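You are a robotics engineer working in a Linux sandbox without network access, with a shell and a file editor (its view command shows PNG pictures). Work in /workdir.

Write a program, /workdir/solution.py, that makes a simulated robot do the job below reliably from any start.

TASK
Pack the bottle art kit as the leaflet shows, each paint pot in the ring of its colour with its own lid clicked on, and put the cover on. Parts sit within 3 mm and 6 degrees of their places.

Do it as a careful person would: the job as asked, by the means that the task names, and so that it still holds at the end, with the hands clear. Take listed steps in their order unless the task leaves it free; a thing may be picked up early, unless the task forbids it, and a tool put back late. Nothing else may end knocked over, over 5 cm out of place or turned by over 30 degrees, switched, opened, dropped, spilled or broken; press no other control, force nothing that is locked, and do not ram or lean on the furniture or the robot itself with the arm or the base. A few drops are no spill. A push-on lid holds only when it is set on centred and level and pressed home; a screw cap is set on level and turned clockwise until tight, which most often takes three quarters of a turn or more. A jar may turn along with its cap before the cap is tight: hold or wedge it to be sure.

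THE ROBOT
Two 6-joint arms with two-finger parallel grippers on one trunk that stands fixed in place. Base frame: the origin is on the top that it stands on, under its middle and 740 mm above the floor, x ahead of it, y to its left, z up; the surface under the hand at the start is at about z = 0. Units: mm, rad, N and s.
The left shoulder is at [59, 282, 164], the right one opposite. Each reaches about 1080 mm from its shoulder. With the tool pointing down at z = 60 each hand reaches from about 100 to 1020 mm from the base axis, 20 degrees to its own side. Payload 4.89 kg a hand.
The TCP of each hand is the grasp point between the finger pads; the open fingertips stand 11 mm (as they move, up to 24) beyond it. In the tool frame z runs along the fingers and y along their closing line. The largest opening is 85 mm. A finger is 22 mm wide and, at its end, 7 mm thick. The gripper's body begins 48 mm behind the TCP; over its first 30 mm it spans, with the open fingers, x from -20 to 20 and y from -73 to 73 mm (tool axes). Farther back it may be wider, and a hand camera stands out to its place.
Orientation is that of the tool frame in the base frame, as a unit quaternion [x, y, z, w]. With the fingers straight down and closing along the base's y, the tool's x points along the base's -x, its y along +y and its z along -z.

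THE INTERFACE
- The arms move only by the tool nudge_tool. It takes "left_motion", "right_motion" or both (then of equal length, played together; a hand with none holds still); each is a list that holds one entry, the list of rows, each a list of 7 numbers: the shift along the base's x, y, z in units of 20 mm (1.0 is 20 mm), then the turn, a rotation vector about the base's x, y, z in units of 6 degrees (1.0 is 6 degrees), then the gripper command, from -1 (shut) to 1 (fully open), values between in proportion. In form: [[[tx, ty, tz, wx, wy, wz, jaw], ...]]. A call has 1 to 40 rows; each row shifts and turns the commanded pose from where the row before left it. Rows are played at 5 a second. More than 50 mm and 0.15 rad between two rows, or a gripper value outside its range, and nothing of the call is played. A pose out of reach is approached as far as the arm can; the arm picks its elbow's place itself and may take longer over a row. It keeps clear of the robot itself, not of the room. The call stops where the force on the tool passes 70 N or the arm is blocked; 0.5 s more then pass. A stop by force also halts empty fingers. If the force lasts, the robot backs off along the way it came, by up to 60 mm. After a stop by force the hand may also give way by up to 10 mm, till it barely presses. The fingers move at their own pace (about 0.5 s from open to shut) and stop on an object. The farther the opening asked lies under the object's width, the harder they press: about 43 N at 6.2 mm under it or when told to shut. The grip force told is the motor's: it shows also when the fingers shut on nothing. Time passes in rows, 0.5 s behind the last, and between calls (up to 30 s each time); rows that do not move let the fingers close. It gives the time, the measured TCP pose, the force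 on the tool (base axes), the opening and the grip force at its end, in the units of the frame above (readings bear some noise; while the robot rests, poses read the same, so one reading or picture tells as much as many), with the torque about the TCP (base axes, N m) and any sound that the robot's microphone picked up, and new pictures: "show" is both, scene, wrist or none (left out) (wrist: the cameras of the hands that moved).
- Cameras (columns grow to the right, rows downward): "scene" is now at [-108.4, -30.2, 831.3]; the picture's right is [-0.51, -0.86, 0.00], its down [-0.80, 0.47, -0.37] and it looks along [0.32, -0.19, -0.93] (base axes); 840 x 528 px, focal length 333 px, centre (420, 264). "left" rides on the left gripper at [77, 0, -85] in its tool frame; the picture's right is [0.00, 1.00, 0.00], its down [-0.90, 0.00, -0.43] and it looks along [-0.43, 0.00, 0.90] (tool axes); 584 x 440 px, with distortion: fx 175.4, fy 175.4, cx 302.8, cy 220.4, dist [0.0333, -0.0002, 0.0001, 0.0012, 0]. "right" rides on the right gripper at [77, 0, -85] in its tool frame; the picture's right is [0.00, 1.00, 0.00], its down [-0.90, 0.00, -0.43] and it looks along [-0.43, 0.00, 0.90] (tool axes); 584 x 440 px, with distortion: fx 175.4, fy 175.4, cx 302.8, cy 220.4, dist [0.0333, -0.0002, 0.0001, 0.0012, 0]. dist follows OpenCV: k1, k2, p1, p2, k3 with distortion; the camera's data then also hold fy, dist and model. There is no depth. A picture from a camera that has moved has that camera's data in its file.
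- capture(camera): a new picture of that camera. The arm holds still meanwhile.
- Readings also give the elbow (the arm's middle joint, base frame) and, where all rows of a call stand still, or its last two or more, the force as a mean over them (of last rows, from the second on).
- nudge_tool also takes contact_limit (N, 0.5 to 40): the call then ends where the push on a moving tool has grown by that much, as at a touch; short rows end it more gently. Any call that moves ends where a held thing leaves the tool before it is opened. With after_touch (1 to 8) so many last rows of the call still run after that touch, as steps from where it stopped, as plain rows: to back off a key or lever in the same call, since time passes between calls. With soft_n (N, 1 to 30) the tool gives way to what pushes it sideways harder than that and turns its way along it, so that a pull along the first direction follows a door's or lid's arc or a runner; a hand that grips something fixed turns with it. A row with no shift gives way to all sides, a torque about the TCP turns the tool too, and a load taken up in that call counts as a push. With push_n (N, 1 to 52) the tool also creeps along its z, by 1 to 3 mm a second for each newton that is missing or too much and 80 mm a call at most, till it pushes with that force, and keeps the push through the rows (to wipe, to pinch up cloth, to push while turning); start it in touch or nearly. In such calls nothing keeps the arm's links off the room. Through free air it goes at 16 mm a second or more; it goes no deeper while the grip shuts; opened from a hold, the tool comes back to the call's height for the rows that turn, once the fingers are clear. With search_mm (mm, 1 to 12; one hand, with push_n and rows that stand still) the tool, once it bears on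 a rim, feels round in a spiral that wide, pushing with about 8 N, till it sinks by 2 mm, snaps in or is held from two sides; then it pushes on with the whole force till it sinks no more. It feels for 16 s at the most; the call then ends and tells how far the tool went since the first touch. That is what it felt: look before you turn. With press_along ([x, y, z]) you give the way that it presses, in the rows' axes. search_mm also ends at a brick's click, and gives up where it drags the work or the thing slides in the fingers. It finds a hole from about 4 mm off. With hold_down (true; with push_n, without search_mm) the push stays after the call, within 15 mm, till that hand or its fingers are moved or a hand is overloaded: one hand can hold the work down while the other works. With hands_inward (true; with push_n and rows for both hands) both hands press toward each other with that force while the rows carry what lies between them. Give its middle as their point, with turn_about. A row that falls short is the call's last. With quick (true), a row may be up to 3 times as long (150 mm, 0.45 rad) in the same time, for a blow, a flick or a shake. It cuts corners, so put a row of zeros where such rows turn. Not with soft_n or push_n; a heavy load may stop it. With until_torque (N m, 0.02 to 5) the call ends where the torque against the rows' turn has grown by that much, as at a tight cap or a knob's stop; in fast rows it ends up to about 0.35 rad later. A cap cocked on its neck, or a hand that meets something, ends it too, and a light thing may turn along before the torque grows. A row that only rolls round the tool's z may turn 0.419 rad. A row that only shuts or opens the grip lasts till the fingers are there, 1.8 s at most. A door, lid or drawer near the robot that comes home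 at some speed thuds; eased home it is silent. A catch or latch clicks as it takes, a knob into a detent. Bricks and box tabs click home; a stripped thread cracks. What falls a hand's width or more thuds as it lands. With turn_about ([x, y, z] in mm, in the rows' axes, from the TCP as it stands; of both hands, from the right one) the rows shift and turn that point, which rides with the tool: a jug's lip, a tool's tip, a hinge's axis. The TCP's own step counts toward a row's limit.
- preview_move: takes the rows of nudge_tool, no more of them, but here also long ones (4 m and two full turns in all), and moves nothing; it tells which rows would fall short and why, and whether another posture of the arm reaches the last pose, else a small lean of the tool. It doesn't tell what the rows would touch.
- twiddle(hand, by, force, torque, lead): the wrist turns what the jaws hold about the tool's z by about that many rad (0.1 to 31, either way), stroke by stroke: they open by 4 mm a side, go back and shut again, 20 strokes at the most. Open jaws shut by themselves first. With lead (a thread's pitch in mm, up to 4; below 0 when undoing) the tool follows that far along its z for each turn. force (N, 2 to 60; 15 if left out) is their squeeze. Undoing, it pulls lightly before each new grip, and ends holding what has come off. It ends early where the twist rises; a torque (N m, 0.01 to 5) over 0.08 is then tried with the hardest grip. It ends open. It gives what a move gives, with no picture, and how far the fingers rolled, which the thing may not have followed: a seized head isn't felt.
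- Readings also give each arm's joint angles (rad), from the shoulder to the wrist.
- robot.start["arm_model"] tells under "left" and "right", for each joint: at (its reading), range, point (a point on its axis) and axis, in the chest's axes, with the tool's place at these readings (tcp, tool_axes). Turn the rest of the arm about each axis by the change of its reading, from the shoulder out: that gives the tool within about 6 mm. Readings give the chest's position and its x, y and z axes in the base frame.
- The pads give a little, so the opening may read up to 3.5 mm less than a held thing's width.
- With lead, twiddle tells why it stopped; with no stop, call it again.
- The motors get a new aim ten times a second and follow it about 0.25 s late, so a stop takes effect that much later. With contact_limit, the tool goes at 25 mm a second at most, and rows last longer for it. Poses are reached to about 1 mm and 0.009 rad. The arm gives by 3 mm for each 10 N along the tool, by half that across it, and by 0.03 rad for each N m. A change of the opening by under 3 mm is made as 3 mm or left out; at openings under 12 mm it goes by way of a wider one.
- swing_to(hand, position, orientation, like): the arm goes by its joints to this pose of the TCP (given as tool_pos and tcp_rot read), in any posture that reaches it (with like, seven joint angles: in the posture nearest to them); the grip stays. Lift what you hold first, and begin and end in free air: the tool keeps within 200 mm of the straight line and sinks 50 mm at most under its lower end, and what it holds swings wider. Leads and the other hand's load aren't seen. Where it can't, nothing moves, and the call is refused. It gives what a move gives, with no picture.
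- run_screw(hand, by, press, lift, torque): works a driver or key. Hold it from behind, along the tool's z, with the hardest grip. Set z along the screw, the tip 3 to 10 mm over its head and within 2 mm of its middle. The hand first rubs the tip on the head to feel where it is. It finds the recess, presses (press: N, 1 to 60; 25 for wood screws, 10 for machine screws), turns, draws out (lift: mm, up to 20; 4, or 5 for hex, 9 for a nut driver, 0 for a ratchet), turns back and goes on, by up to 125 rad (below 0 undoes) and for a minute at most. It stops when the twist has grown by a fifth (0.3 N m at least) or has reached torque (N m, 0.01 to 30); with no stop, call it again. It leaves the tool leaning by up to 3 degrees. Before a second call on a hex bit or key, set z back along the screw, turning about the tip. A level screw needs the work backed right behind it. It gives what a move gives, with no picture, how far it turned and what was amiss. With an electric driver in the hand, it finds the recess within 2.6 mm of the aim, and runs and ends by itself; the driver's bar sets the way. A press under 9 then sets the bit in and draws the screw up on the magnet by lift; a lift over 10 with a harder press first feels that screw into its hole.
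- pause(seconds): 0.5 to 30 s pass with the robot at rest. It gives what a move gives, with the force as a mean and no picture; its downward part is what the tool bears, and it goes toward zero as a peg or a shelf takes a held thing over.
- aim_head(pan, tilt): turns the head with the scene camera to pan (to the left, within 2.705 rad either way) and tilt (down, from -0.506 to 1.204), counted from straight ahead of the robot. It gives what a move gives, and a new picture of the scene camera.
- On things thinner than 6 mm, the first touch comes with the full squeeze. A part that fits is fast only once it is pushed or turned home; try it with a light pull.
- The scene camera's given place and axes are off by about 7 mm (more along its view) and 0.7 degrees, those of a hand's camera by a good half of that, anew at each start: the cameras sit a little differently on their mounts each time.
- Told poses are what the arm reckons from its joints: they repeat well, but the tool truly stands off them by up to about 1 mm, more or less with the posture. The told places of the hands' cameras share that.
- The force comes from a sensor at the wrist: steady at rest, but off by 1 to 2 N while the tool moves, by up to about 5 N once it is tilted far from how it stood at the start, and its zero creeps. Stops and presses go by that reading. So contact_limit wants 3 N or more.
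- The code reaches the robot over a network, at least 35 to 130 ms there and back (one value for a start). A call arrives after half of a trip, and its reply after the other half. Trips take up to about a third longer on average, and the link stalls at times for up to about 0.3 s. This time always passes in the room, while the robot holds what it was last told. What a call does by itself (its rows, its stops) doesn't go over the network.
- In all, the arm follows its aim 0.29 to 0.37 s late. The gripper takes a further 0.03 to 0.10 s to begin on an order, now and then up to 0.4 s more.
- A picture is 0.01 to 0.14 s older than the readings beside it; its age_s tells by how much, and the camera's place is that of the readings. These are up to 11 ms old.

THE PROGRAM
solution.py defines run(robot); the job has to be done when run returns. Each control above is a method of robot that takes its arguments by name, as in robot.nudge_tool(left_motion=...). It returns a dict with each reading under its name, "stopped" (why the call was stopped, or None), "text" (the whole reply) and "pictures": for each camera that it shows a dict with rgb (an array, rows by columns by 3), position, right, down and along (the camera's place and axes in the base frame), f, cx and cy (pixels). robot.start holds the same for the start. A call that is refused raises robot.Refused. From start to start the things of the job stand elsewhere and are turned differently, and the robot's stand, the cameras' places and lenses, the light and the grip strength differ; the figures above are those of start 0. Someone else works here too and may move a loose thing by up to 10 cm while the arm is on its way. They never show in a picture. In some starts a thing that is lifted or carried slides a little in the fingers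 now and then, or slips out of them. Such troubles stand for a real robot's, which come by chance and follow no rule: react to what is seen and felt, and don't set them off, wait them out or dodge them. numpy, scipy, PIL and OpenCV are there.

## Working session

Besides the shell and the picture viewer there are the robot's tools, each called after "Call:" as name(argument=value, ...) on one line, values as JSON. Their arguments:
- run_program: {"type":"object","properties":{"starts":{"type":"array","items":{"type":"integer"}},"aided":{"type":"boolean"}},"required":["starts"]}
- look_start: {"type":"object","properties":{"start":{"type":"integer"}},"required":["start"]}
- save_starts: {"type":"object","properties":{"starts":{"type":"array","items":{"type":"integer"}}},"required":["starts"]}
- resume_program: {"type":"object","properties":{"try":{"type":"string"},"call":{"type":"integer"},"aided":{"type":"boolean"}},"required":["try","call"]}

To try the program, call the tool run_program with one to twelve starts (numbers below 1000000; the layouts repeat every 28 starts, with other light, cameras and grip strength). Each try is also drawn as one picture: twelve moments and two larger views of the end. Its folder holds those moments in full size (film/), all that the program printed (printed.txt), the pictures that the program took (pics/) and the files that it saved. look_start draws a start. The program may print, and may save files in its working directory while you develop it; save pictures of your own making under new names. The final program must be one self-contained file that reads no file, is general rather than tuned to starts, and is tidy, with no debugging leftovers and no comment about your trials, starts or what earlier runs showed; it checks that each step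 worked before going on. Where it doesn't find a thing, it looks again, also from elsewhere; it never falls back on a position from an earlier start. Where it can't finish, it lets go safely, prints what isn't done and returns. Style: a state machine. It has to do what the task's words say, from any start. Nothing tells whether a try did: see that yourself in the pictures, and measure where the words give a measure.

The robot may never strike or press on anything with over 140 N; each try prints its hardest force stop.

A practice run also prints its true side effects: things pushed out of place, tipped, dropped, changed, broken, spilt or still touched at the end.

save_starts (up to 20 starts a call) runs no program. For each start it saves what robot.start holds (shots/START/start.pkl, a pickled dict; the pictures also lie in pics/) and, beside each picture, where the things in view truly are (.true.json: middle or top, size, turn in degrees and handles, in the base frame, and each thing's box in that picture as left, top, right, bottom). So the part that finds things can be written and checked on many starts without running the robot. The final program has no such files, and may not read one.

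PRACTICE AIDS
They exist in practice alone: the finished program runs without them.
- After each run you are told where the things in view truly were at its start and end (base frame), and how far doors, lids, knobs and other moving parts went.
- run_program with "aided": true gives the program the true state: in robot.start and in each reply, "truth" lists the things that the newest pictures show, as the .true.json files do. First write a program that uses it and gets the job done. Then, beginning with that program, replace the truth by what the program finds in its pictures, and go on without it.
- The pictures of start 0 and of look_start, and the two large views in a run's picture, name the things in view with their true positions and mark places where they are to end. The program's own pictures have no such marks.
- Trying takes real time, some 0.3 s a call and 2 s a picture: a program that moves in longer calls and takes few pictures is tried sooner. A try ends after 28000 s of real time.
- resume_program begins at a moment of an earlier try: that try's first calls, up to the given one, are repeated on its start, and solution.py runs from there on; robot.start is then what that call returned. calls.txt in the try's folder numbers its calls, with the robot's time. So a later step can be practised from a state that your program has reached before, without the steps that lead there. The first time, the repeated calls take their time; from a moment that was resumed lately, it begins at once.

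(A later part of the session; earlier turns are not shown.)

```bash
cd /workdir && cat src/p7_job.py; cat dev_rec.py build.py
```

```text
# ---------------------------------------------------------------------------
# The job, as a state machine: each state does one step, checks it and returns the next state
# ---------------------------------------------------------------------------
# Places (x, y) above which the camera looks the table over, and those for a wider search.
SURVEY = [(390, -480), (390, -270), (390, -60), (390, 130), (390, 300), (250, 280), (110, 240), (20, 230), (25, 130),
          (110, 60), (250, 100), (250, -150), (110, -130), (250, -400)]
OUTSKIRTS = [(250, -560), (400, -600), (470, -400), (470, 280), (380, 420), (200, 400), (-20, 270), (-20, 140), (30, -170), (140, -270)]
SURVEY_HEIGHT, SEARCH_HEIGHT = 170.0, 125.0
TOUCH = 4.0                 # N: what counts as a touch
MOST_TRIES, MOST_SETBACKS = 14, 25


class Job:
    def __init__(self, robot):
        self.robot, self.arm, self.world = robot, Arm(robot), World()
        self.mount = told_mount(robot.start['pictures']['right'], self.arm.pose())
        self.balance = np.ones(3, np.float32)
        self.views = []             # of the latest survey or search
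        self.part = None            # the part in work
        self.transfer = None
        self.taken = self.held = None       # the part's pose in the tool frame: as it was taken, as last seen
        self.last_seen = {}         # where lost things were
        self.tries = Counter()
        self.audited = False

    # -- helpers
    def count(self, key, most, problem):
        self.tries[key] += 1
        if self.tries[key] > most:
            raise Stuck(problem)

    def look(self):
        view = View(self.robot.capture(camera='right')['pictures']['right'], self.arm.pose(), self.arm.width, self.mount)
        add_layers(view, self.balance)
        return view

    def route(self, goal):
        if self.held is None:
            return plan_route(self.world.space(), self.arm.pose(), goal, max(self.arm.opening, self.arm.width))
        kind = self.part.kind
        return plan_route(self.world.space(self.part), self.arm.pose(), goal, kind.width, carry(self.held, kind.skin))

    def go(self, goals):
        """Goes to the first of the goals to which a way is free, and returns its number, or None."""
        for number, goal in enumerate(goals):
            legs = self.route(goal)
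            if legs:
                self.arm.follow(legs, 40 if self.held is None else 28)
                return number
        return None

    def look_from(self, places, height, yaw=0.0):
        """Views from above those of the places that can be reached, with the hand turned to about that yaw."""
        views = []
        self.arm.opening = FULL_OPENING
        for x, y in places:
            tools = np.array([shift(x, y, height) @ turn((yaw + more * DEG) * Z) @ DOWN @ shift(-CAMERA_AT[0], 0, 0)
                              for more in (0, 30, -30, 60, -60, 90, -90, 135, -135, 180)])
            if self.go(tools[self.world.space().arm_room(tools, FULL_OPENING) > 0][:3]) is not None:
                views.append(self.look())
        return views

    def lose(self, thing):
        LOG('LOST', str(thing))  #DBG
        self.last_seen[thing] = thing.middle()
        if thing is not self.world.case:
            thing.pose, thing.packed = None, False

    def holding(self):
        return self.held is not None and abs(self.arm.width - self.part.kind.width) < 3.5

    def look_at_load(self):
        """Measures the held part and, in the same picture, the place that it is to go to."""
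        if not self.holding():
            raise Trouble(f'the {self.part} slipped out of the fingers')
        view = self.look()
        held, has_slid = measure_held(self.world, self.part, view, self.taken)
        if held is None:
            raise Trouble(f'the {self.part} is not seen in the hand')
        self.held, self.part.pose = held, view.tool @ held
        if has_slid:
            self.taken = held
        if self.transfer.spot is None and not track_case(self.world, view):
            self.lose(self.world.case)
            raise Trouble('the case is not where it was')
        LOG('  load', REC.n, self.part.middle(), TRUE(self.part), 'off', np.array(self.world.offset(self.part)))  #DBG

    # -- states: finding things
    def park(self):
        self.look_from(SURVEY[:1], SURVEY_HEIGHT)
        self.arm.park_left()
        return self.survey

    def survey(self):
        self.count('survey', 3, 'the board and the case are not found')
        again = self.tries['survey'] > 1
        self.views = self.look_from(SURVEY + OUTSKIRTS * again, SURVEY_HEIGHT, 0.5 * again)
        self.balance = colour_balance(self.views)
        for view in self.views:
            add_layers(view, self.balance)
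        world = self.world
        world.board = find_board(self.views)
        found = candidates(world, world.case, self.views) if world.board is not None else []
        if not found:
            return self.survey
        world.case.pose = found[0][1]
        return self.check_camera

    def check_camera(self):
        """Looks at the case's rings with the wrist rolled four ways, and so learns how the camera sits."""
        world, close = self.world, []
        middle = carry(world.case.pose, (-40, 25, 0))
        joints = joints_for((shift(max(middle[0], 150), max(middle[1], -180), SEARCH_HEIGHT) @ DOWN)[None])
        for roll in (-120, -40, 40, 120):
            joints[0, 5] = roll * DEG
            if self.go(tools_for(joints)) is not None:
                close.append(self.look())
        found = calibrate(world, self.mount, close, self.views)
        if found is None:
            return self.survey
        self.mount, world.case.pose = found
        for view in self.views:
            view.set_mount(self.mount)
        identify(world, world.parts, self.views)
        world.note_racks()
        world.surveyed = all(part.pose is not None for part in world.parts)
        return self.choose

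    def search(self):
        """Looks for what is missing: around where it was, then all over the table, then from other sides."""
        world = self.world
        missing = [part for part in world.parts if part.pose is None]
        self.count('search', 4, 'not found: ' + ', '.join(map(str, missing or self.last_seen)))
        world.surveyed, yaw = False, yaw_of(self.arm.pose() @ DOWN.T)
        if self.tries['search'] == 1 and self.last_seen:
            views = []
            for place in self.last_seen.values():
                if not best_views(world, world.case, views, place)[2:]:
                    views += self.look_from(circle(65, 0, 4, place)[:, :2], SEARCH_HEIGHT + 10, yaw)
        else:
            views = self.look_from(SURVEY + OUTSKIRTS, SURVEY_HEIGHT, (0.5, 0, -0.5, 1)[self.tries['search'] - 1])
        world.surveyed = True
        if world.case in self.last_seen and not self.refind_case(views):
            return self.search
        identify(world, missing, views)
        world.note_racks() if not self.tries['transfer'] else None
        self.last_seen = {thing: place for thing, place in self.last_seen.items() if thing.pose is None}
        if any(part.pose is None for part in missing):
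            return self.search
        self.tries['search'] = 0
        return self.choose

    def refind_case(self, views):
        world = self.world
        guesses = [(world.case.pose, best_views(world, world.case, views, world.case.pose[:3, 3]))]
        for pose, shown in guesses + [found[1:] for found in candidates(world, world.case, views)[:3]]:
            before = world.case.pose
            world.set_case(pose)
            if any(track_case(world, view) for view in shown):
                return True
            world.set_case(before)
        return False

    # -- states: deciding
    def choose(self):
        """Takes up the leaflet's next step."""
        world = self.world
        if self.last_seen or any(part.pose is None for part in world.parts):
            return self.search
        part = self.part = next((part for part in world.parts if not part.packed), None)
        if part is None:
            return self.finish
        sideways, upward, angle = world.offset(part)
        LOG('CHOOSE', str(part), REC.n, round(REC.clock), np.array([sideways, upward, angle]))  #DBG
        if sideways < 2.6 and upward < part.kind.entry - 3 and angle < 5:
            if upward < 2.2 and (part.clicked or part.kind is not LID):
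                part.packed = True
                return self.choose
            if self.tries[part, 'press'] < 2:
                return self.press
        self.count(part, MOST_TRIES, f'the {part} does not go into its place')
        if not self.tries['transfer'] and self.tries['slide'] < 2 and plan_slide(world) is not None:
            return self.slide_case
        if part.kind is COVER and not self.audited:
            return self.audit
        self.transfer = plan_transfer(world, part, self.arm.pose()) or plan_clearing(world, part, self.arm.pose())
        if self.transfer is None:
            raise Stuck(f'the hand has no room to take the {part} to its place')
        self.part = self.transfer.part
        LOG('  plan', str(self.part), 'cost', self.transfer.pick.cost, 'lean', hand_lean(self.transfer.pick.tool[None]), 'open', self.transfer.pick.opening, 'spot', None if self.transfer.spot is None else self.transfer.spot[:3, 2:].T.ravel())  #DBG
        return self.approach

    def audit(self):
        """Before the cover goes on: is everything still in its place?"""
        world = self.world
        views = self.look_from(carry(world.case.pose, [(-50, 0, 0), (50, 0, 0)])[:, :2], SEARCH_HEIGHT, yaw_of(self.arm.pose() @ DOWN.T))
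        if not [view for view in views if track_case(world, view)]:
            self.lose(world.case)
            return self.search
        for part in world.parts:
            if part.packed and part.kind is not POT:
                fit = fit_seated(world, part, part.pose, views)
                LOG('  audit', str(part), fit.support, fit.length, fit.change * (1, 1, 1, 57, 57, 57))  #DBG
                part.pose, part.packed = fit.pose, False
                if fit.support < 0.45:
                    self.lose(part)
        self.audited = True
        return self.choose

    def slide_case(self):
        """With the shut fingers in its middle well, slides the case away from the robot's stand."""
        self.tries['slide'] += 1
        world, arm = self.world, self.arm
        step = plan_slide(world)
        arm.opening = 0.0
        tips = [world.case.pose @ shift(*WELLS['black'], -8) @ spin @ DOWN @ shift(0, 0, -fingertip(0)) for spin in POT.spins]
        tips = np.array(sorted(tips, key=lambda tool: angle_of(tool @ inverse(arm.pose()))))
        tips = tips[(world.space().arm_room(tips, 0) > 0) & (world.space().arm_room(shift(step) @ tips, 0) > 0)]
        number = self.go(raised(tool, LOOK_HEIGHT) for tool in tips[:4])
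        if number is None:
            return self.choose
        in_case = inverse(world.case.pose) @ tips[number]
        if not track_case(world, self.look()):
            self.lose(world.case)
            return self.search
        tool = world.case.pose @ in_case
        if not arm.feel([(raised(tool, 14), 5), (tool, 2)], TOUCH):
            arm.feel([(shift(step + 2.5 * unit(step)) @ tool, 2.5)], 15)
            world.set_case(shift((arm.pose() - tool)[:3, 3] * (1, 1, 0) - 2.5 * unit(step)) @ world.case.pose)
            arm.feel([(shift(-1.5 * unit(step)) @ arm.pose(), 1)], 15)
        arm.withdraw(LOOK_HEIGHT)
        if not track_case(world, self.look()):
            self.lose(world.case)
        return self.choose

    # -- states: a transfer
    def approach(self):
        """Goes above the part and makes sure that it and its neighbours are still where they were."""
        world, part, pick = self.world, self.part, self.transfer.pick
        self.arm.opening = max(pick.opening, part.kind.width + 18)
        if self.go([raised(pick.tool, LOOK_HEIGHT, pick.along)]) is None:
            self.look_from([(330, -100)], SURVEY_HEIGHT)
            return self.choose
        view = self.look()
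        for other in world.parts:
            if other is not part and not other.packed and gap(other.pose, part.pose) < 130 and best_views(world, other, [view], other.middle()):
                borne_out, fit = refit(world, other, view)
                if not borne_out and fit.share > 0.9 and fit.support < 0.35:
                    self.lose(other)
        borne_out, fit = refit(world, part, view)
        LOG('  look', REC.n, borne_out, fit.support, fit.length, (fit.pose - part.pose)[:3, 3], carry(fit.pose, part.kind.middle), TRUE(part))  #DBG
        if not borne_out:
            self.lose(part)
        if self.last_seen:
            return self.search
        part.pose = fit.pose
        tool = part.pose @ pick.grasp
        free = np.isfinite(rate_columns(world.space(part), tool[None], pick.along, (0, 4.5, 18, 35), pick.opening)[0])
        return self.grasp if free and gap(tool, pick.tool) < 5 else self.choose

    def grasp(self):
        arm, part, pick = self.arm, self.part, self.transfer.pick
        tool = part.pose @ pick.grasp
        if arm.opening != pick.opening:
            arm.set_opening(pick.opening)
        if arm.feel([(raised(tool, 40, pick.along), 5), (raised(tool, 6, pick.along), 5), (tool, 2)], TOUCH + 1) and gap(arm.pose(), tool) > 2:
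            arm.withdraw(40, pick.along)
            self.lose(part)
            raise Trouble(f'the fingers met something above the {part}')
        arm.heard_click = part.clicked = False
        arm.set_opening(max(part.kind.width - 14, 0))
        self.tries['transfer'] += 1
        self.tries[part, 'press'] = self.tries['aside'] = self.tries['carry'] = self.tries['insert'] = 0
        self.taken = self.held = shift((inverse(arm.pose()) @ tool)[:3, 3] * (1, 0, 1)) @ inverse(pick.grasp)
        LOG('  grip', REC.n, arm.width, (inverse(arm.pose()) @ tool)[:3, 3], arm.force)  #DBG
        if not self.holding():
            raise Trouble(f'the fingers did not close on the {part}')
        upward = np.isfinite(rate_columns(self.world.space(part), tool[None], Z, (0, 18, 35, LOOK_HEIGHT), part.kind.width)[0])
        arm.withdraw(LOOK_HEIGHT, Z if upward else pick.along)
        return self.carry

    def carry(self):
        """Brings the part above its goal; goes on when a look shows that it is there."""
        if not self.holding():
            raise Trouble(f'the {self.part} slipped out of the fingers')
        self.tries['carry'] += 1
        transfer = self.transfer
        up, near = transfer.surface()[:3, 2], self.arm.pose() if self.tries['carry'] > 1 else None
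        tools = [raised(tool, ABOVE_PLACE, up) for _, tool, _ in transfer.places(self.held, near)[:6]]
        if self.tries['carry'] > 5 or self.go(tools) is None:
            raise Trouble(f'no way is free for the {self.part}')
        self.look_at_load()
        ways = transfer.places(self.held, self.arm.pose())
        if ways and angle_of(ways[0][1] @ inverse(self.arm.pose())) < 4 * DEG and gap(raised(ways[0][1], ABOVE_PLACE, up), self.arm.pose()) < 6:
            return self.insert if transfer.spot is None else self.set_down
        return self.carry

    def aim(self):
        """The tool's pose with the part at its goal, the height above that at which to let go, and the way up."""
        ways = self.transfer.places(self.held, self.arm.pose())
        if not ways or angle_of(ways[0][1] @ inverse(self.arm.pose())) > 12 * DEG:
            return None
        return ways[0][1], ways[0][2], self.transfer.surface()[:3, 2]

    def insert(self):
        """Lets the part down into its seat; where it meets the rim, lifts it and tries a little beside."""
        arm, part, entry = self.arm, self.part, self.transfer.entry
        tool, drop, up = self.aim()
        arm.feel([(raised(tool, ABOVE_PLACE - 6, up), 5)] * (self.tries['insert'] == 0) + [(raised(tool, entry + 4, up), 5)], TOUCH + 1)
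        self.look_at_load()
        aim = self.aim()
        if aim:
            tool, drop, up = aim
            beside = [(0, 0), (0, 0), (0.8, 0), (-0.8, 0), (0, 0.8), (0, -0.8), (1.6, 0), (-1.6, 0)][self.tries['insert']]
            tool = tool @ shift(*beside, 0)
            end = drop if drop else -1.2
            arm.feel([(raised(tool, entry + 3.5, up), 0.8), (raised(tool, max(entry - 3, end + 1), up), 1.2), (raised(tool, end, up), 1.6)], TOUCH)
            self.look_at_load()
            LOG('  INSERT', str(part), self.tries['insert'], 'drop', drop, 'force', arm.force, np.array(self.world.offset(part)))  #DBG
            sideways, upward, _ = self.world.offset(part)
            if upward < (entry + drop) / 2 and sideways < 4:
                return self.release
        self.tries['insert'] += 1
        if self.tries['insert'] >= 8:
            raise Trouble(f'the {part} keeps meeting the rim of its seat')
        if self.aim():
            return self.insert
        arm.withdraw(25)
        return self.carry

    def set_down(self):
        tool, _, up = self.aim()
        self.arm.feel([(raised(tool, 5, up), 5), (raised(tool, -2.5, up), 1.2)], TOUCH)
        if gap(self.arm.pose(), tool) > 4 or not self.holding():
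            raise Trouble(f'the {self.part} did not come down on the board')
        return self.release

    def release(self):
        arm, part, transfer = self.arm, self.part, self.transfer
        pose, up = arm.pose() @ self.held, transfer.surface()[:3, 2]
        arm.set_opening(part.kind.width + 5)
        self.held = None
        if arm.width < part.kind.width + 2:
            arm.set_opening(part.kind.width + 7)
        goal = transfer.goal()
        part.pose = goal if part.kind.round else min((goal @ spin for spin in part.kind.spins), key=lambda p: angle_of(p @ inverse(pose)))
        if part.kind is LID and transfer.spot is None:
            arm.withdraw(14, up)
            return self.press
        arm.withdraw(LOOK_HEIGHT, up)
        return self.check

    def press(self):
        """Presses a lid on till it clicks, or another part down that stands proud, with the shut fingers."""
        arm, part, world = self.arm, self.part, self.world
        self.tries[part, 'press'] += 1
        up = world.case.pose[:3, 2]
        top = part.middle() + up * ((carry(part.pose, part.kind.skin) - part.middle()) @ up).max()
        level = shift(top) @ turn(rotvec_of(world.case.pose))
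        tools = np.array([level @ spin @ DOWN @ shift(0, 0, -fingertip(0)) for spin in POT.spins])
        cost = rate_columns(world.space(part), tools, up, (0, 8, 30, LOOK_HEIGHT), 0) + angle_of(tools @ inverse(arm.pose())) / DEG / 10
        tool = tools[cost.argmin()]
        arm.set_opening(0.0)
        if gap(arm.pose(), tool) > 15 or angle_of(tool @ inverse(arm.pose())) > 20 * DEG:
            arm.withdraw(25, up)
            if not np.isfinite(cost.min()) or self.go([raised(tool, 30, up)]) is None:
                raise Trouble(f'the hand has no room to press the {part}')
        arm.feel([(raised(tool, 4, up), 3), (raised(tool, -2, up), 1.2)], TOUCH)
        for force in (18, 32, 50) if part.kind is LID else (8,):
            if not (arm.heard_click and part.kind is LID):
                arm.stay(6, push_n=force)
                LOG('  push', force, arm.force, (arm.pose() - tool)[:3, 3])  #DBG
        part.clicked |= arm.heard_click
        arm.heard_click = False
        arm.feel([(raised(arm.pose(), 12, up), 2)], 40)
        arm.opening = part.kind.width + 18
        arm.withdraw(LOOK_HEIGHT - 20, up)
        return self.check

    def check(self):
        """Looks whether the part is where it was put."""
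        world, part = self.world, self.part
        view = self.look()
        if world.offset(part)[0] > 8:
            borne_out, fit = refit(world, part, view)
        else:
            in_case = inverse(world.case.pose) @ part.pose
            if not track_case(world, view) and part.kind is not COVER:
                self.lose(world.case)
            fit = fit_seated(world, part, world.case.pose @ in_case, [view])
            borne_out = fit.support > 0.5
        part.pose = fit.pose
        LOG('  check', REC.n, borne_out, fit.support, fit.length, fit.change * (1, 1, 1, 57, 57, 57), np.array(world.offset(part)), TRUE(part), TRUE(world.case))  #DBG
        if not borne_out:
            self.lose(part)
        elif part.kind is POT and world.offset(part)[0] < 2:
            world.part(LID, part.colour).place[:2, 3] = carry(inverse(world.case.pose) @ part.pose, (0, 0, 28))[:2]
        return self.choose

    # -- states: trouble and the end
    def recover(self):
        """Frees the hand: a part that is still held is carried on or set aside, one that fell is looked for."""
        arm = self.arm
        if self.held is not None and not self.holding():
            self.part.pose = arm.pose() @ self.held
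            self.lose(self.part)
            self.held = None
            arm.set_opening(max(arm.width, self.part.kind.width) + 5)
        load = None if self.held is None else carry(self.held, self.part.kind.skin)
        if self.world.space(self.part).hand_room(arm.pose()[None], arm.width, load)[0] < 20:
            arm.withdraw(40)
        if self.held is None:
            return self.choose if self.world.case.pose is not None and self.tries['survey'] else self.survey
        self.tries['aside'] += 1
        self.tries['carry'] = self.tries['insert'] = 0
        if self.tries['aside'] == 1 and not self.last_seen:
            return self.carry
        self.part.pose = arm.pose() @ self.held
        for spot in handy_spots(self.world, self.part) if self.tries['aside'] < 5 else ():
            self.transfer = Transfer(self.world, self.part, spot)
            if self.transfer.places(self.held):
                return self.carry if self.tries['aside'] < 4 else self.let_go
        return self.let_go

    def let_go(self):
        """Lowers a part for which there is no better way till it touches something, and opens."""
        arm = self.arm
        arm.feel([(raised(arm.pose(), -arm.pose()[2, 3]), 3)], TOUCH)
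        self.part.pose = arm.pose() @ self.held
        self.lose(self.part)
        self.held = None
        arm.set_opening(arm.width + 8)
        arm.withdraw(LOOK_HEIGHT)
        return self.choose

    def finish(self):
        """Lets go of what may be held and takes the hand clear."""
        if self.holding():
            self.let_go()
        self.held = None
        self.arm.opening = max(self.arm.opening, 40)
        tool = self.arm.pose()
        self.go(shift(x, y, max(tool[2, 3], 220)) @ shift(-tool[:3, 3]) @ tool for x, y in (tool[:2, 3], (330, -150), (330, 50)))


def run(robot):
    job = Job(robot)
    state = job.park
    while state is not None:
        try:
            try:
                state = state()
            except (Trouble, robot.Refused) as trouble:
                print(f'Setback: {trouble}.')
                LOG('SETBACK', REC.n, str(trouble))  #DBG
                job.count('setback', MOST_SETBACKS, 'too many setbacks')
                state = job.recover if state != job.finish else None
        except Stuck as stuck:
            print(f'Cannot go on: {stuck}.')
            LOG('STUCK', REC.n, str(stuck))  #DBG
            state = job.finish if state != job.finish else None
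    left = [str(part) for part in job.world.parts if not part.packed]
    print('Not done: ' + ', '.join(left) + '.' if left else 'The kit is packed and covered.')


# ---- development only
import pickle as _pk, time as _tm
def LOG(*a):
    with open('log.txt','a') as f: print(*[np.round(x,2).tolist() if isinstance(x,(np.ndarray,np.floating,float)) else x for x in a],file=f)
class Recorder:
    def __init__(s,robot):
        s._r=robot; s.start=robot.start; s.Refused=robot.Refused; s.n=0; s.clock=0; s.truth={}
        _pk.dump(('start',{},robot.start),open('rec.pkl','wb'))
    def __getattr__(s,name):
        f=getattr(s._r,name)
        def call(**kw):
            r=f(**kw); s.n+=1; s.clock=r.get('clock',s.clock)
            for t in r.get('truth') or []: s.truth[t['name']]=(t,s.n)
            q=dict(r)
            if q.get('pictures'): q['pictures']={k:dict(v) for k,v in q['pictures'].items()}
            with open('rec.pkl','ab') as o: _pk.dump((name,kw,q),o)
            return r
        return call
def TRUE(p):
    k=p.kind.name
    n={'pot':f'{p.colour} kit pot','lid':f'{p.colour} kit pot lid','dauber':'sponge dauber','bottle':'practice bottle','brush':f'{p.colour} kit brush','cover':'clear kit cover','case':'kit case'}[k]
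    if n not in REC.truth: return ''
    t,i=REC.truth[n]
    return f"T{[int(c) for c in t['centre']]} y{t['yaw']:.0f} t{t['tilt']}"+(f'@{i}' if i<REC.n else '')
import sys,glob,re
# build.py final | dev [body]
mode=sys.argv[1]
src=''.join(open(f).read() for f in sorted(glob.glob('/workdir/src/p*.py')))
if mode=='final':
    src=''.join(l for l in src.splitlines(True) if not l.rstrip().endswith('#DBG'))
else:
    src+=open('/workdir/dev_rec.py').read()
    src+=open(sys.argv[2]).read() if len(sys.argv)>2 else '\n_run=run\ndef run(robot):\n    global REC\n    REC=Recorder(robot)\n    _run(REC)\n'
open('/workdir/solution.py','w').write(src)
```

```bash
cd /workdir && python3 build.py dev && python3 -m pyflakes solution.py 2>/dev/null; python3 -c "import ast;ast.parse(open('solution.py').read())"; ls runs | tail -3
```

```text
012_start5
012_start6
012_start7
```

Call:
run_program(starts=[9,16], aided=true)

```text
start 9: the program crashed; ended at 89 s after 40 calls; force stops 0; side effects: none; picture: runs/013_start9/film.png
truly, at the start (base frame, mm): kit case middle [262.0, -78.0, 26.0], turned -90.0 degrees; blue kit pot middle [265.0, 300.0, 24.0], turned -75.0 degrees; yellow kit pot middle [168.0, 177.0, 24.0], turned 33.0 degrees; green kit pot middle [306.0, 208.0, 24.0], turned -60.0 degrees; red kit pot middle [203.0, 127.0, 24.0], turned 81.0 degrees; white kit pot middle [215.0, 325.0, 24.0], turned -160.0 degrees; black kit pot middle [323.0, 302.0, 24.0], turned 124.0 degrees; practice bottle middle [441.0, -47.0, 19.0], turned 60.0 degrees; sponge dauber middle [452.0, -161.0, 29.0], turned -39.0 degrees; orange kit brush middle [222.0, -348.0, 24.0], turned -90.0 degrees; purple kit brush middle [272.0, -348.0, 24.0], turned -90.0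 degrees; clear kit cover middle [480.0, -473.0, 42.0], turned -158.0 degrees; blue kit pot lid middle [481.0, 219.0, 14.0], turned 136.0 degrees; yellow kit pot lid middle [386.0, 221.0, 14.0], turned -170.0 degrees; green kit pot lid middle [373.0, 86.0, 14.0], turned -76.0 degrees; red kit pot lid middle [423.0, 323.0, 14.0], turned 124.0 degrees
truly, at the end (base frame, mm): kit case middle [262.0, -78.0, 26.0], turned -90.0 degrees; blue kit pot middle [265.0, 300.0, 24.0], turned -75.0 degrees; yellow kit pot middle [168.0, 177.0, 24.0], turned 33.0 degrees; green kit pot middle [306.0, 208.0, 24.0], turned -60.0 degrees; red kit pot middle [203.0, 127.0, 24.0], turned 81.0 degrees; white kit pot middle [215.0, 325.0, 24.0], turned -160.0 degrees; black kit pot middle [323.0, 302.0, 24.0], turned 124.0 degrees; practice bottle middle [441.0, -47.0, 19.0], turned 60.0 degrees; sponge dauber middle [452.0, -161.0, 29.0], turned -39.0 degrees; purple kit brush middle [272.0, -348.0, 24.0], turned -90.0 degrees; clear kit cover middle [480.0, -473.0, 42.0], turned -158.0 degrees; blue kit pot lid middle [481.0, 219.0, 14.0], turned 136.0 degrees; yellow kit pot lid middle [386.0, 221.0, 14.0], turned -170.0 degrees; green kit pot lid middle [373.0, 86.0, 14.0], turned -76.0 degrees; red kit pot lid middle [423.0, 323.0, 14.0], turned 124.0 degrees; white kit pot lid middle [472.0, 151.0, 14.0], turned 15.0 degrees
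Traceback (most recent call last):
  File "solution.py", line 1934, in run
    _run(REC)
    ~~~~^^^^^
  File "solution.py", line 1891, in run
    state = state()
  File "solution.py", line 1686, in approach
    borne_out, fit = refit(world, other, view)
                     ~~~~~^^^^^^^^^^^^^^^^^^^^
  File "solution.py", line 1419, in refit
    fit = fits[fits[1].support > fits[0].support + 0.03]
          ~~~~^^^^^^^^^^^^^^^^^^^^^^^^^^^^^^^^^^^^^^^^^^
TypeError: list indices must be integers or slices, not numpy.bool

start 16: the program crashed; ended at 91 s after 41 calls; force stops 0; side effects: none; picture: runs/013_start16/film.png
truly, at the start (base frame, mm): kit case middle [262.0, -78.0, 26.0], turned -90.0 degrees; blue kit pot middle [305.0, 120.0, 24.0], turned -80.0 degrees; yellow kit pot middle [187.0, 280.0, 24.0], turned -55.0 degrees; green kit pot middle [311.0, 245.0, 24.0], turned 19.0 degrees; red kit pot middle [107.0, 92.0, 15.0], turned -153.0 degrees; white kit pot middle [127.0, 196.0, 15.0], turned 159.0 degrees; black kit pot middle [241.0, 172.0, 24.0], turned -58.0 degrees; practice bottle middle [457.0, -26.0, 19.0], turned -11.0 degrees; sponge dauber middle [415.0, -184.0, 29.0], turned -35.0 degrees; orange kit brush middle [222.0, -348.0, 24.0], turned -90.0 degrees; purple kit brush middle [272.0, -348.0, 24.0], turned -90.0 degrees; clear kit cover middle [417.0, -358.0, 45.0], turned -90.0 degrees; blue kit pot lid middle [372.0, 265.0, 14.0], turned -8.0 degrees; yellow kit pot lid middle [471.0, 83.0, 14.0], turned 150.0 degrees; green kit pot lid middle [388.0, -1.0, 14.0], turned -99.0 degrees; red kit pot lid middle [416.0, 172.0, 14.0], turned 132.0 degrees
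truly, at the end (base frame, mm): kit case middle [262.0, -78.0, 26.0], turned -90.0 degrees; blue kit pot middle [305.0, 120.0, 24.0], turned -80.0 degrees; yellow kit pot middle [187.0, 280.0, 24.0], turned -55.0 degrees; green kit pot middle [311.0, 245.0, 24.0], turned 19.0 degrees; red kit pot middle [107.0, 92.0, 15.0], turned -153.0 degrees; white kit pot middle [127.0, 196.0, 15.0], turned 159.0 degrees; black kit pot middle [241.0, 172.0, 24.0], turned -58.0 degrees; practice bottle middle [457.0, -26.0, 19.0], turned -11.0 degrees; sponge dauber middle [415.0, -184.0, 29.0], turned -35.0 degrees; purple kit brush middle [272.0, -348.0, 24.0], turned -90.0 degrees; blue kit pot lid middle [372.0, 265.0, 14.0], turned -8.0 degrees; yellow kit pot lid middle [471.0, 83.0, 14.0], turned 150.0 degrees; green kit pot lid middle [388.0, -1.0, 14.0], turned -99.0 degrees; red kit pot lid middle [416.0, 172.0, 14.0], turned 132.0 degrees; white kit pot lid middle [491.0, 269.0, 14.0], turned 167.0 degrees; black kit pot lid middle [514.0, 171.0, 12.0], turned -173.0 degrees
Traceback (most recent call last):
  File "solution.py", line 1934, in run
    _run(REC)
    ~~~~^^^^^
  File "solution.py", line 1891, in run
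    state = state()
  File "solution.py", line 1686, in approach
    borne_out, fit = refit(world, other, view)
                     ~~~~~^^^^^^^^^^^^^^^^^^^^
  File "solution.py", line 1419, in refit
    fit = fits[fits[1].support > fits[0].support + 0.03]
          ~~~~^^^^^^^^^^^^^^^^^^^^^^^^^^^^^^^^^^^^^^^^^^
TypeError: list indices must be integers or slices, not numpy.bool
```

```bash
cd /workdir && sed -i 's/fit = fits\[fits\[1\].support > fits\[0\].support + 0.03\]/fit = fits[1] if fits[1].support > fits[0].support + 0.03 else fits[0]/' src/p6_find.py && python3 build.py dev && cat runs/013_start9/log.txt | cut -c1-200
```

```text
calibrated 9 [5.01, -2.08, 4.62] [-0.09, 0.21, -0.16] 1.0
found clear cover 0.82 0.89 [479.49, -473.25, 42.97] tilt 2.67 False T[480, -473, 42] y-158 t3
found purple brush 0.92 0.94 [272.31, -348.58, 24.47] tilt 89.78 False T[272, -348, 24] y-90 t9
found orange brush 0.88 0.88 [222.14, -348.28, 23.96] tilt 89.88 False T[222, -348, 24] y-90 t9
found white bottle 0.82 0.91 [440.43, -47.09, 18.5] tilt 0.0 False T[441, -47, 19] y60 t0
found red lid 0.96 1.0 [422.97, 322.55, 14.45] tilt 0.0 False T[423, 323, 14] y124 t0
found blue lid 0.91 0.99 [480.74, 218.57, 14.34] tilt 0.0 False T[481, 219, 14] y136 t0
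found black lid 0.93 0.96 [392.05, 161.69, 14.26] tilt 0.0 False 
found yellow lid 0.98 0.93 [385.93, 220.7, 14.21] tilt 0.0 False T[386, 221, 14] y-170 t0
found green lid 0.94 0.95 [372.88, 85.72, 14.24] tilt 0.0 False T[373, 86, 14] y-76 t0
found white lid 0.83 0.86 [471.74, 150.58, 14.31] tilt 0.0 False 
found red pot 0.71 0.88 [203.06, 126.95, 24.39] tilt 0.0 False T[203, 127, 24] y81 t0
found black pot 0.71 0.85 [323.03, 301.94, 23.94] tilt 0.0 False T[323, 302, 24] y124 t0
found green pot 0.68 0.86 [306.06, 207.76, 23.96] tilt 0.0 False T[306, 208, 24] y-60 t0
found blue pot 0.71 0.83 [265.07, 299.88, 24.34] tilt 0.0 False T[265, 300, 24] y-75 t0
found yellow pot 0.65 0.83 [168.03, 176.91, 24.37] tilt 0.0 False T[168, 177, 24] y33 t0
found white pot 0.58 0.83 [215.03, 324.83, 23.83] tilt 0.0 False T[215, 325, 24] y-160 t0
found sponge dauber 0.77 0.89 [452.38, -161.63, 29.53] tilt 0.0 False T[452, -161, 29] y-39 t0
CHOOSE green pot 38 56 [284.94, -9.15, 0.02]
  plan green pot cost 0.01 lean [0.0] open 46 spot None
```

Call:
run_program(starts=[9,16], aided=true)

```text
start 9: the program ran to its end; ended at 553 s after 329 calls; force stops 0; side effects: none; picture: runs/014_start9/film.png
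truly, at the start (base frame, mm): kit case middle [262.0, -78.0, 26.0], turned -90.0 degrees; blue kit pot middle [265.0, 300.0, 24.0], turned -75.0 degrees; yellow kit pot middle [168.0, 177.0, 24.0], turned 33.0 degrees; green kit pot middle [306.0, 208.0, 24.0], turned -60.0 degrees; red kit pot middle [203.0, 127.0, 24.0], turned 81.0 degrees; white kit pot middle [215.0, 325.0, 24.0], turned -160.0 degrees; black kit pot middle [323.0, 302.0, 24.0], turned 124.0 degrees; practice bottle middle [441.0, -47.0, 19.0], turned 60.0 degrees; sponge dauber middle [452.0, -161.0, 29.0], turned -39.0 degrees; orange kit brush middle [222.0, -348.0, 24.0], turned -90.0 degrees; purple kit brush middle [272.0, -348.0, 24.0], turned -90.0 degrees; clear kit cover middle [480.0, -473.0, 42.0], turned -158.0 degrees; blue kit pot lid middle [481.0, 219.0, 14.0], turned 136.0 degrees; yellow kit pot lid middle [386.0, 221.0, 14.0], turned -170.0 degrees; green kit pot lid middle [373.0, 86.0, 14.0], turned -76.0 degrees; red kit pot lid middle [423.0, 323.0, 14.0], turned 124.0 degrees
truly, at the end (base frame, mm): kit case middle [262.0, -78.0, 26.0], turned -90.0 degrees; blue kit pot middle [314.0, 18.0, 33.0], turned -31.0 degrees; green kit pot middle [314.0, -76.0, 33.0], turned -59.0 degrees; white kit pot middle [267.0, -29.0, 33.0], turned 96.0 degrees; black kit pot middle [268.0, -76.0, 33.0], turned -39.0 degrees; practice bottle middle [283.0, -168.0, 33.0], turned -90.0 degrees; sponge dauber middle [291.0, -119.0, 38.0], turned 127.0 degrees; orange kit brush middle [228.0, -82.0, 40.0], turned -90.0 degrees; purple kit brush middle [202.0, -82.0, 40.0], turned -90.0 degrees; clear kit cover middle [262.0, -78.0, 54.0], turned -90.0 degrees; blue kit pot lid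 middle [314.0, 18.0, 46.0], turned -165.0 degrees; yellow kit pot lid middle [314.0, -29.0, 46.0], turned -124.0 degrees; green kit pot lid middle [314.0, -76.0, 46.0], turned 165.0 degrees; red kit pot lid middle [267.0, 18.0, 46.0], turned 63.0 degrees; white kit pot lid middle [267.0, -29.0, 46.0], turned 60.0 degrees; black kit pot lid middle [268.0, -76.0, 46.0], turned -13.0 degrees
Setback: the white bottle slipped out of the fingers.
The kit is packed and covered.

start 16: the program ran to its end; ended at 578 s after 342 calls; force stops 0; side effects: none; picture: runs/014_start16/film.png
truly, at the start (base frame, mm): kit case middle [262.0, -78.0, 26.0], turned -90.0 degrees; blue kit pot middle [305.0, 120.0, 24.0], turned -80.0 degrees; yellow kit pot middle [187.0, 280.0, 24.0], turned -55.0 degrees; green kit pot middle [311.0, 245.0, 24.0], turned 19.0 degrees; red kit pot middle [107.0, 92.0, 15.0], turned -153.0 degrees; white kit pot middle [127.0, 196.0, 15.0], turned 159.0 degrees; black kit pot middle [241.0, 172.0, 24.0], turned -58.0 degrees; practice bottle middle [457.0, -26.0, 19.0], turned -11.0 degrees; sponge dauber middle [415.0, -184.0, 29.0], turned -35.0 degrees; orange kit brush middle [222.0, -348.0, 24.0], turned -90.0 degrees; purple kit brush middle [272.0, -348.0, 24.0], turned -90.0 degrees; clear kit cover middle [417.0, -358.0, 45.0], turned -90.0 degrees; blue kit pot lid middle [372.0, 265.0, 14.0], turned -8.0 degrees; yellow kit pot lid middle [471.0, 83.0, 14.0], turned 150.0 degrees; green kit pot lid middle [388.0, -1.0, 14.0], turned -99.0 degrees; red kit pot lid middle [416.0, 172.0, 14.0], turned 132.0 degrees
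truly, at the end (base frame, mm): kit case middle [263.0, -78.0, 26.0], turned -90.0 degrees; practice bottle middle [283.0, -168.0, 33.0], turned -90.0 degrees; sponge dauber middle [290.0, -120.0, 38.0], turned 131.0 degrees; orange kit brush middle [229.0, -82.0, 40.0], turned -90.0 degrees; purple kit brush middle [203.0, -84.0, 40.0], turned -90.0 degrees; clear kit cover middle [263.0, -78.0, 54.0], turned -90.0 degrees; blue kit pot lid middle [314.0, 18.0, 46.0], turned 37.0 degrees; yellow kit pot lid middle [315.0, -29.0, 46.0], turned 151.0 degrees; green kit pot lid middle [314.0, -76.0, 46.0], turned 141.0 degrees; red kit pot lid middle [269.0, 18.0, 46.0], turned 86.0 degrees; white kit pot lid middle [268.0, -29.0, 46.0], turned 137.0 degrees; black kit pot lid middle [269.0, -77.0, 46.0], turned 50.0 degrees; kit project board middle [337.0, -78.0, 14.0], turned -90.0 degrees; art kit leaflet middle [625.0, -123.0, 133.0], turned -90.0 degrees
The kit is packed and covered.
```

```bash
cd /workdir && sed -n '19,400p' runs/014_start9/log.txt | cut -c1-210 | head -90
```

```text
CHOOSE green pot 39 58 [284.97, -9.31, 0.05]
  plan green pot cost 0.01 lean [0.0] open 46 spot None
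  look 41 True 0.86 97.85 [0.03, -0.01, -0.0] [306.04, 207.87, 23.76] T[306, 208, 24] y-60 t0
  grip 43 28.0 [0.7, -0.47, 0.02] [-0.7, 0.3, 0.3]
  held 0.84 88.23 [-0.24, 0.01, -0.14, 0.01, -0.28, 0.0] | loose 0.84 [-1.08, 0.01, 0.87, 0.01, -1.14, -0.0] 
  case 1.0 380.49 [0.23, 0.06, -0.01, 0.14, -0.1, 0.13]
  load 46 [312.84, -76.84, 73.69] T[313, -76, 74] y-60 t0 off [0.28, 40.52, 0.2]
  held 0.79 88.24 [-0.17, 0.01, -0.02, 0.03, -0.01, -0.0] | loose 0.82 [-1.43, 0.02, 1.4, 0.01, -0.99, -0.01] 
  case 0.98 371.93 [-0.11, 0.21, 0.05, 0.1, 0.07, 0.01]
  load 48 [313.57, -76.97, 49.07] T[313, -77, 49] y-59 t0 off [0.27, 15.77, 0.2]
  held 0.83 68.64 [-0.15, -0.01, -0.23, 0.01, -0.05, -0.0] | loose 0.81 [-0.76, 0.01, -0.17, 0.01, -2.09, 0.0] 
  case 0.99 349.26 [-0.05, 0.02, -0.04, -0.1, -0.05, 0.0]
  load 50 [313.08, -77.06, 34.18] T[313, -77, 35] y-59 t1 off [0.35, 1.01, 0.34]
  INSERT green pot 0 drop 1.63 force [0.0, 0.2, -0.5] [0.35, 1.01, 0.34]
  case 1.0 384.48 [0.1, -0.23, 0.09, -0.03, 0.1, -0.01]
  check 53 True 0.95 79.52 [0.09, -0.12, 0.41, 0.24, -0.21, -0.0] [0.15, 0.41, 0.32] T[313, -77, 33] y-59 t0 T[262, -78, 26] y-90 t0
CHOOSE green pot 53 108 [0.15, 0.41, 0.32]
CHOOSE yellow pot 53 108 [252.99, -8.64, 0.15]
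  plan yellow pot cost 0.01 lean [0.0] open 46 spot None
  look 55 True 0.95 98.66 [0.49, -0.58, 0.07] [168.44, 176.56, 24.36] T[168, 177, 24] y33 t0
  grip 57 28.0 [0.6, -0.28, 0.33] [-0.3, -0.1, 0.7]
  held 0.72 82.14 [0.17, -0.01, -0.02, 0.02, -0.17, 0.0] | loose 0.84 [-0.66, 0.03, 2.54, 0.02, 2.31, -0.03] SLID
  case 1.0 394.89 [-0.05, 0.03, -0.05, -0.13, 0.03, -0.08]
  load 60 [313.29, -29.93, 71.04] T[312, -30, 73] y59 t1 off [0.18, 37.93, 2.22]
  held 0.75 87.29 [0.12, 0.03, -0.13, 0.02, 0.02, -0.0] | loose 0.79 [1.01, 0.01, -1.68, 0.0, -0.15, 0.0] 
  case 1.0 361.35 [-0.05, 0.08, 0.05, 0.04, -0.03, -0.02]
  load 62 [312.73, -29.65, 48.99] T[312, -30, 51] y59 t3 off [0.68, 15.81, 0.2]
  held 0.68 64.38 [-0.06, 0.04, -0.13, 0.01, -0.13, -0.0] | loose 0.8 [-1.25, 0.02, 0.12, 0.01, -4.52, -0.0] SLID
  case 1.0 321.99 [-0.03, -0.16, 0.05, -0.09, 0.05, 0.07]
  load 64 [315.43, -29.77, 31.52] T[313, -30, 34] y59 t3 off [2.33, -1.67, 4.52]
  INSERT yellow pot 0 drop 0.0 force [-0.4, 0.8, 1.0] [2.33, -1.67, 4.52]
  case 0.98 394.59 [0.17, 0.07, -0.12, 0.05, -0.03, -0.01]
  check 67 True 0.97 80.01 [-0.25, 0.22, 1.31, 0.23, -0.16, -0.0] [0.33, 1.31, 0.28] T[314, -30, 33] y58 t0 T[262, -78, 26] y-90 t0
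CHOOSE yellow pot 67 130 [0.33, 1.31, 0.28]
CHOOSE blue pot 67 130 [287.29, -9.13, 0.05]
  plan blue pot cost 0.03 lean [0.0] open 46 spot None
  look 69 True 0.86 98.44 [0.08, 0.06, -0.02] [265.04, 300.18, 24.14] T[265, 300, 24] y-75 t0
  grip 71 28.0 [0.32, 0.17, -0.16] [0.3, -0.1, 0.7]
  held 0.87 89.01 [-0.29, 0.09, -0.44, 0.02, -0.29, 0.0] | loose 0.86 [-0.77, 0.08, 0.03, 0.02, -1.12, -0.06] 
  case 1.0 349.54 [-0.15, 0.03, -0.38, 0.17, 0.08, 0.02]
  load 74 [313.94, 17.21, 72.78] T[314, 17, 72] y-31 t1 off [0.96, 39.76, 0.24]
  held 0.82 89.02 [-0.28, 0.07, -0.44, 0.03, -0.22, 0.0] | loose 0.84 [-0.97, 0.07, 0.3, 0.01, -1.03, -0.05] 
  case 1.0 330.29 [0.06, -0.21, 0.53, 0.02, -0.14, -0.07]
  load 76 [313.06, 17.23, 49.98] T[313, 17, 49] y-31 t0 off [0.3, 16.65, 0.26]
  held 0.72 68.34 [-0.23, 0.05, -0.5, 0.02, -0.07, 0.0] | loose 0.81 [-0.89, 0.06, -0.42, 0.02, -2.5, 0.01] SLID
  case 1.0 309.88 [-0.2, -0.1, 0.23, -0.15, -0.05, 0.0]
  load 78 [313.34, 17.55, 35.04] T[313, 17, 35] y-31 t1 off [0.56, 1.7, 2.06]
  INSERT blue pot 0 drop 2.28 force [-0.2, -0.1, -0.5] [0.56, 1.7, 2.06]
  case 0.99 362.96 [0.1, 0.18, -0.65, 0.06, 0.18, -0.02]
  check 81 True 0.97 79.26 [0.04, -0.03, 0.52, 0.26, 0.28, 0.0] [0.05, 0.52, 0.39] T[313, 17, 33] y-31 t0 T[262, -78, 26] y-90 t0
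CHOOSE blue pot 81 153 [0.05, 0.52, 0.39]
CHOOSE green lid 81 153 [173.54, -32.17, 0.16]
  plan green lid cost 0.01 lean [0.0] open 49 spot None
  look 83 True 1.0 50.74 [-0.65, 0.03, 0.08] [372.49, 85.8, 14.52] T[373, 86, 14] y-76 t0
  grip 85 30.8 [-0.04, 0.51, 0.1] [-0.2, 0.3, 0.7]
  held 0.99 43.33 [-0.15, 0.03, 0.01, -0.0, 0.06, -0.0] | loose 1.0 [-1.33, -0.0, 1.59, 0.0, -0.88, 0.0] 
  case 0.99 381.46 [0.14, -0.02, 0.48, 0.03, -0.14, -0.09]
  load 88 [313.61, -76.84, 85.91] T[314, -77, 85] y165 t1 off [0.93, 39.24, 0.26]
  held 0.96 43.33 [-0.15, 0.03, -0.01, -0.0, 0.05, -0.0] | loose 0.99 [-0.52, 0.03, 0.45, -0.0, 0.03, -0.0] 
  case 1.0 355.25 [-0.04, 0.21, -0.1, 0.02, 0.03, 0.16]
  load 90 [312.6, -77.38, 57.93] T[313, -78, 58] y165 t1 off [0.53, 11.34, 0.43]
  call 91 [313.0, -76.6, 67.5] F [-0.2, 0.2, -0.1] w 30.8 stopped in row 12 (right hand): the force on the tool changed by as much as was asked; the []
  held 0.93 43.33 [-0.15, 0.01, -0.14, -0.0, 0.02, -0.0] | loose 0.89 [1.32, 0.02, -1.35, -0.01, -0.54, -0.0] 
  case 0.98 344.02 [0.02, -0.14, 0.12, 0.08, -0.05, 0.01]
  load 92 [313.1, -76.85, 47.67] T[313, -77, 47] y165 t0 off [0.29, 0.88, 0.33]
  INSERT green lid 0 drop 0.0 force [-0.2, 0.2, -0.1] [0.29, 0.88, 0.33]
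  call 96 [312.6, -77.2, 76.1] F [-0.5, 0.6, 0.3] w 0.0 stopped in row 7 (right hand): the force on the tool changed by as much as was asked; the  []
  call 97 [313.4, -76.4, 74.2] F [-3.8, -0.5, 18.8] w 0.0  ['heard: snap']
  push 18 [-3.8, -0.5, 18.8] [0.61, 0.65, -1.88]
  case 0.99 376.98 [-0.03, -0.03, -0.12, -0.12, 0.06, -0.01]
  check 100 True 0.78 51.9 [-0.45, 0.6, -0.25, -0.02, -0.05, 0.0] [0.75, -0.25, 0.06] T[314, -77, 46] y165 t0 T[262, -78, 26] y-90 t0
CHOOSE green lid 100 183 [0.75, -0.25, 0.06]
CHOOSE yellow lid 100 183 [260.87, -32.78, 0.13]
  plan yellow lid cost 0.01 lean [0.0] open 49 spot None
  look 102 True 0.95 50.56 [-0.1, 0.09, -0.01] [385.92, 220.88, 13.98] T[386, 221, 14] y-170 t0
  grip 104 31.2 [0.04, -0.07, -0.26] [-0.1, 0.1, -0.2]
  held 0.97 43.34 [-0.1, 0.03, -0.45, -0.0, -0.06, 0.0] | loose 0.97 [0.06, 0.04, -0.7, -0.0, -0.22, 0.0] 
  case 1.0 373.82 [0.24, 0.19, 0.35, -0.12, 0.09, 0.05]
  load 107 [313.54, -30.82, 86.33] T[314, -30, 86] y-125 t1 off [0.79, 39.45, 0.63]
  held 0.91 42.94 [-0.12, 0.02, -0.5, 0.0, -0.08, 0.0] | loose 0.91 [0.15, 0.03, -0.9, 0.0, -0.31, 0.0] 
  case 1.0 363.39 [-0.5, -0.13, -0.36, 0.03, -0.03, -0.1]
  load 109 [313.76, -29.86, 58.38] T[314, -30, 58] y-125 t0 off [0.49, 11.85, 0.41]
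  call 110 [313.4, -29.2, 66.2] F [0.2, 0.5, 0.2] w 31.2 stopped in row 12 (right hand): the force on the tool changed by as much as was asked; the []
  held 0.81 42.94 [0.13, 0.0, -0.07, 0.0, -0.0, 0.0] | loose 0.93 [1.17, -0.0, -1.71, 0.0, -0.36, 0.0] SLID
  case 1.0 338.7 [-0.1, 0.03, 0.0, -0.19, -0.02, -0.02]
  load 111 [312.28, -29.14, 48.29] T[314, -29, 47] y-124 t0 off [1.25, 1.95, 0.77]
  INSERT yellow lid 0 drop 0.0 force [0.2, 0.5, 0.2] [1.25, 1.95, 0.77]
  call 115 [313.6, -29.9, 76.1] F [-0.4, 0.5, 0.1] w 0.0 stopped in row 7 (right hand): the force on the tool changed by as much as was asked; the  []
  call 116 [314.2, -29.7, 74.3] F [-3.5, -3.3, 18.6] w 0.0  ['heard: snap']
  push 18 [-3.5, -3.3, 18.6] [0.64, -0.22, -1.33]
```

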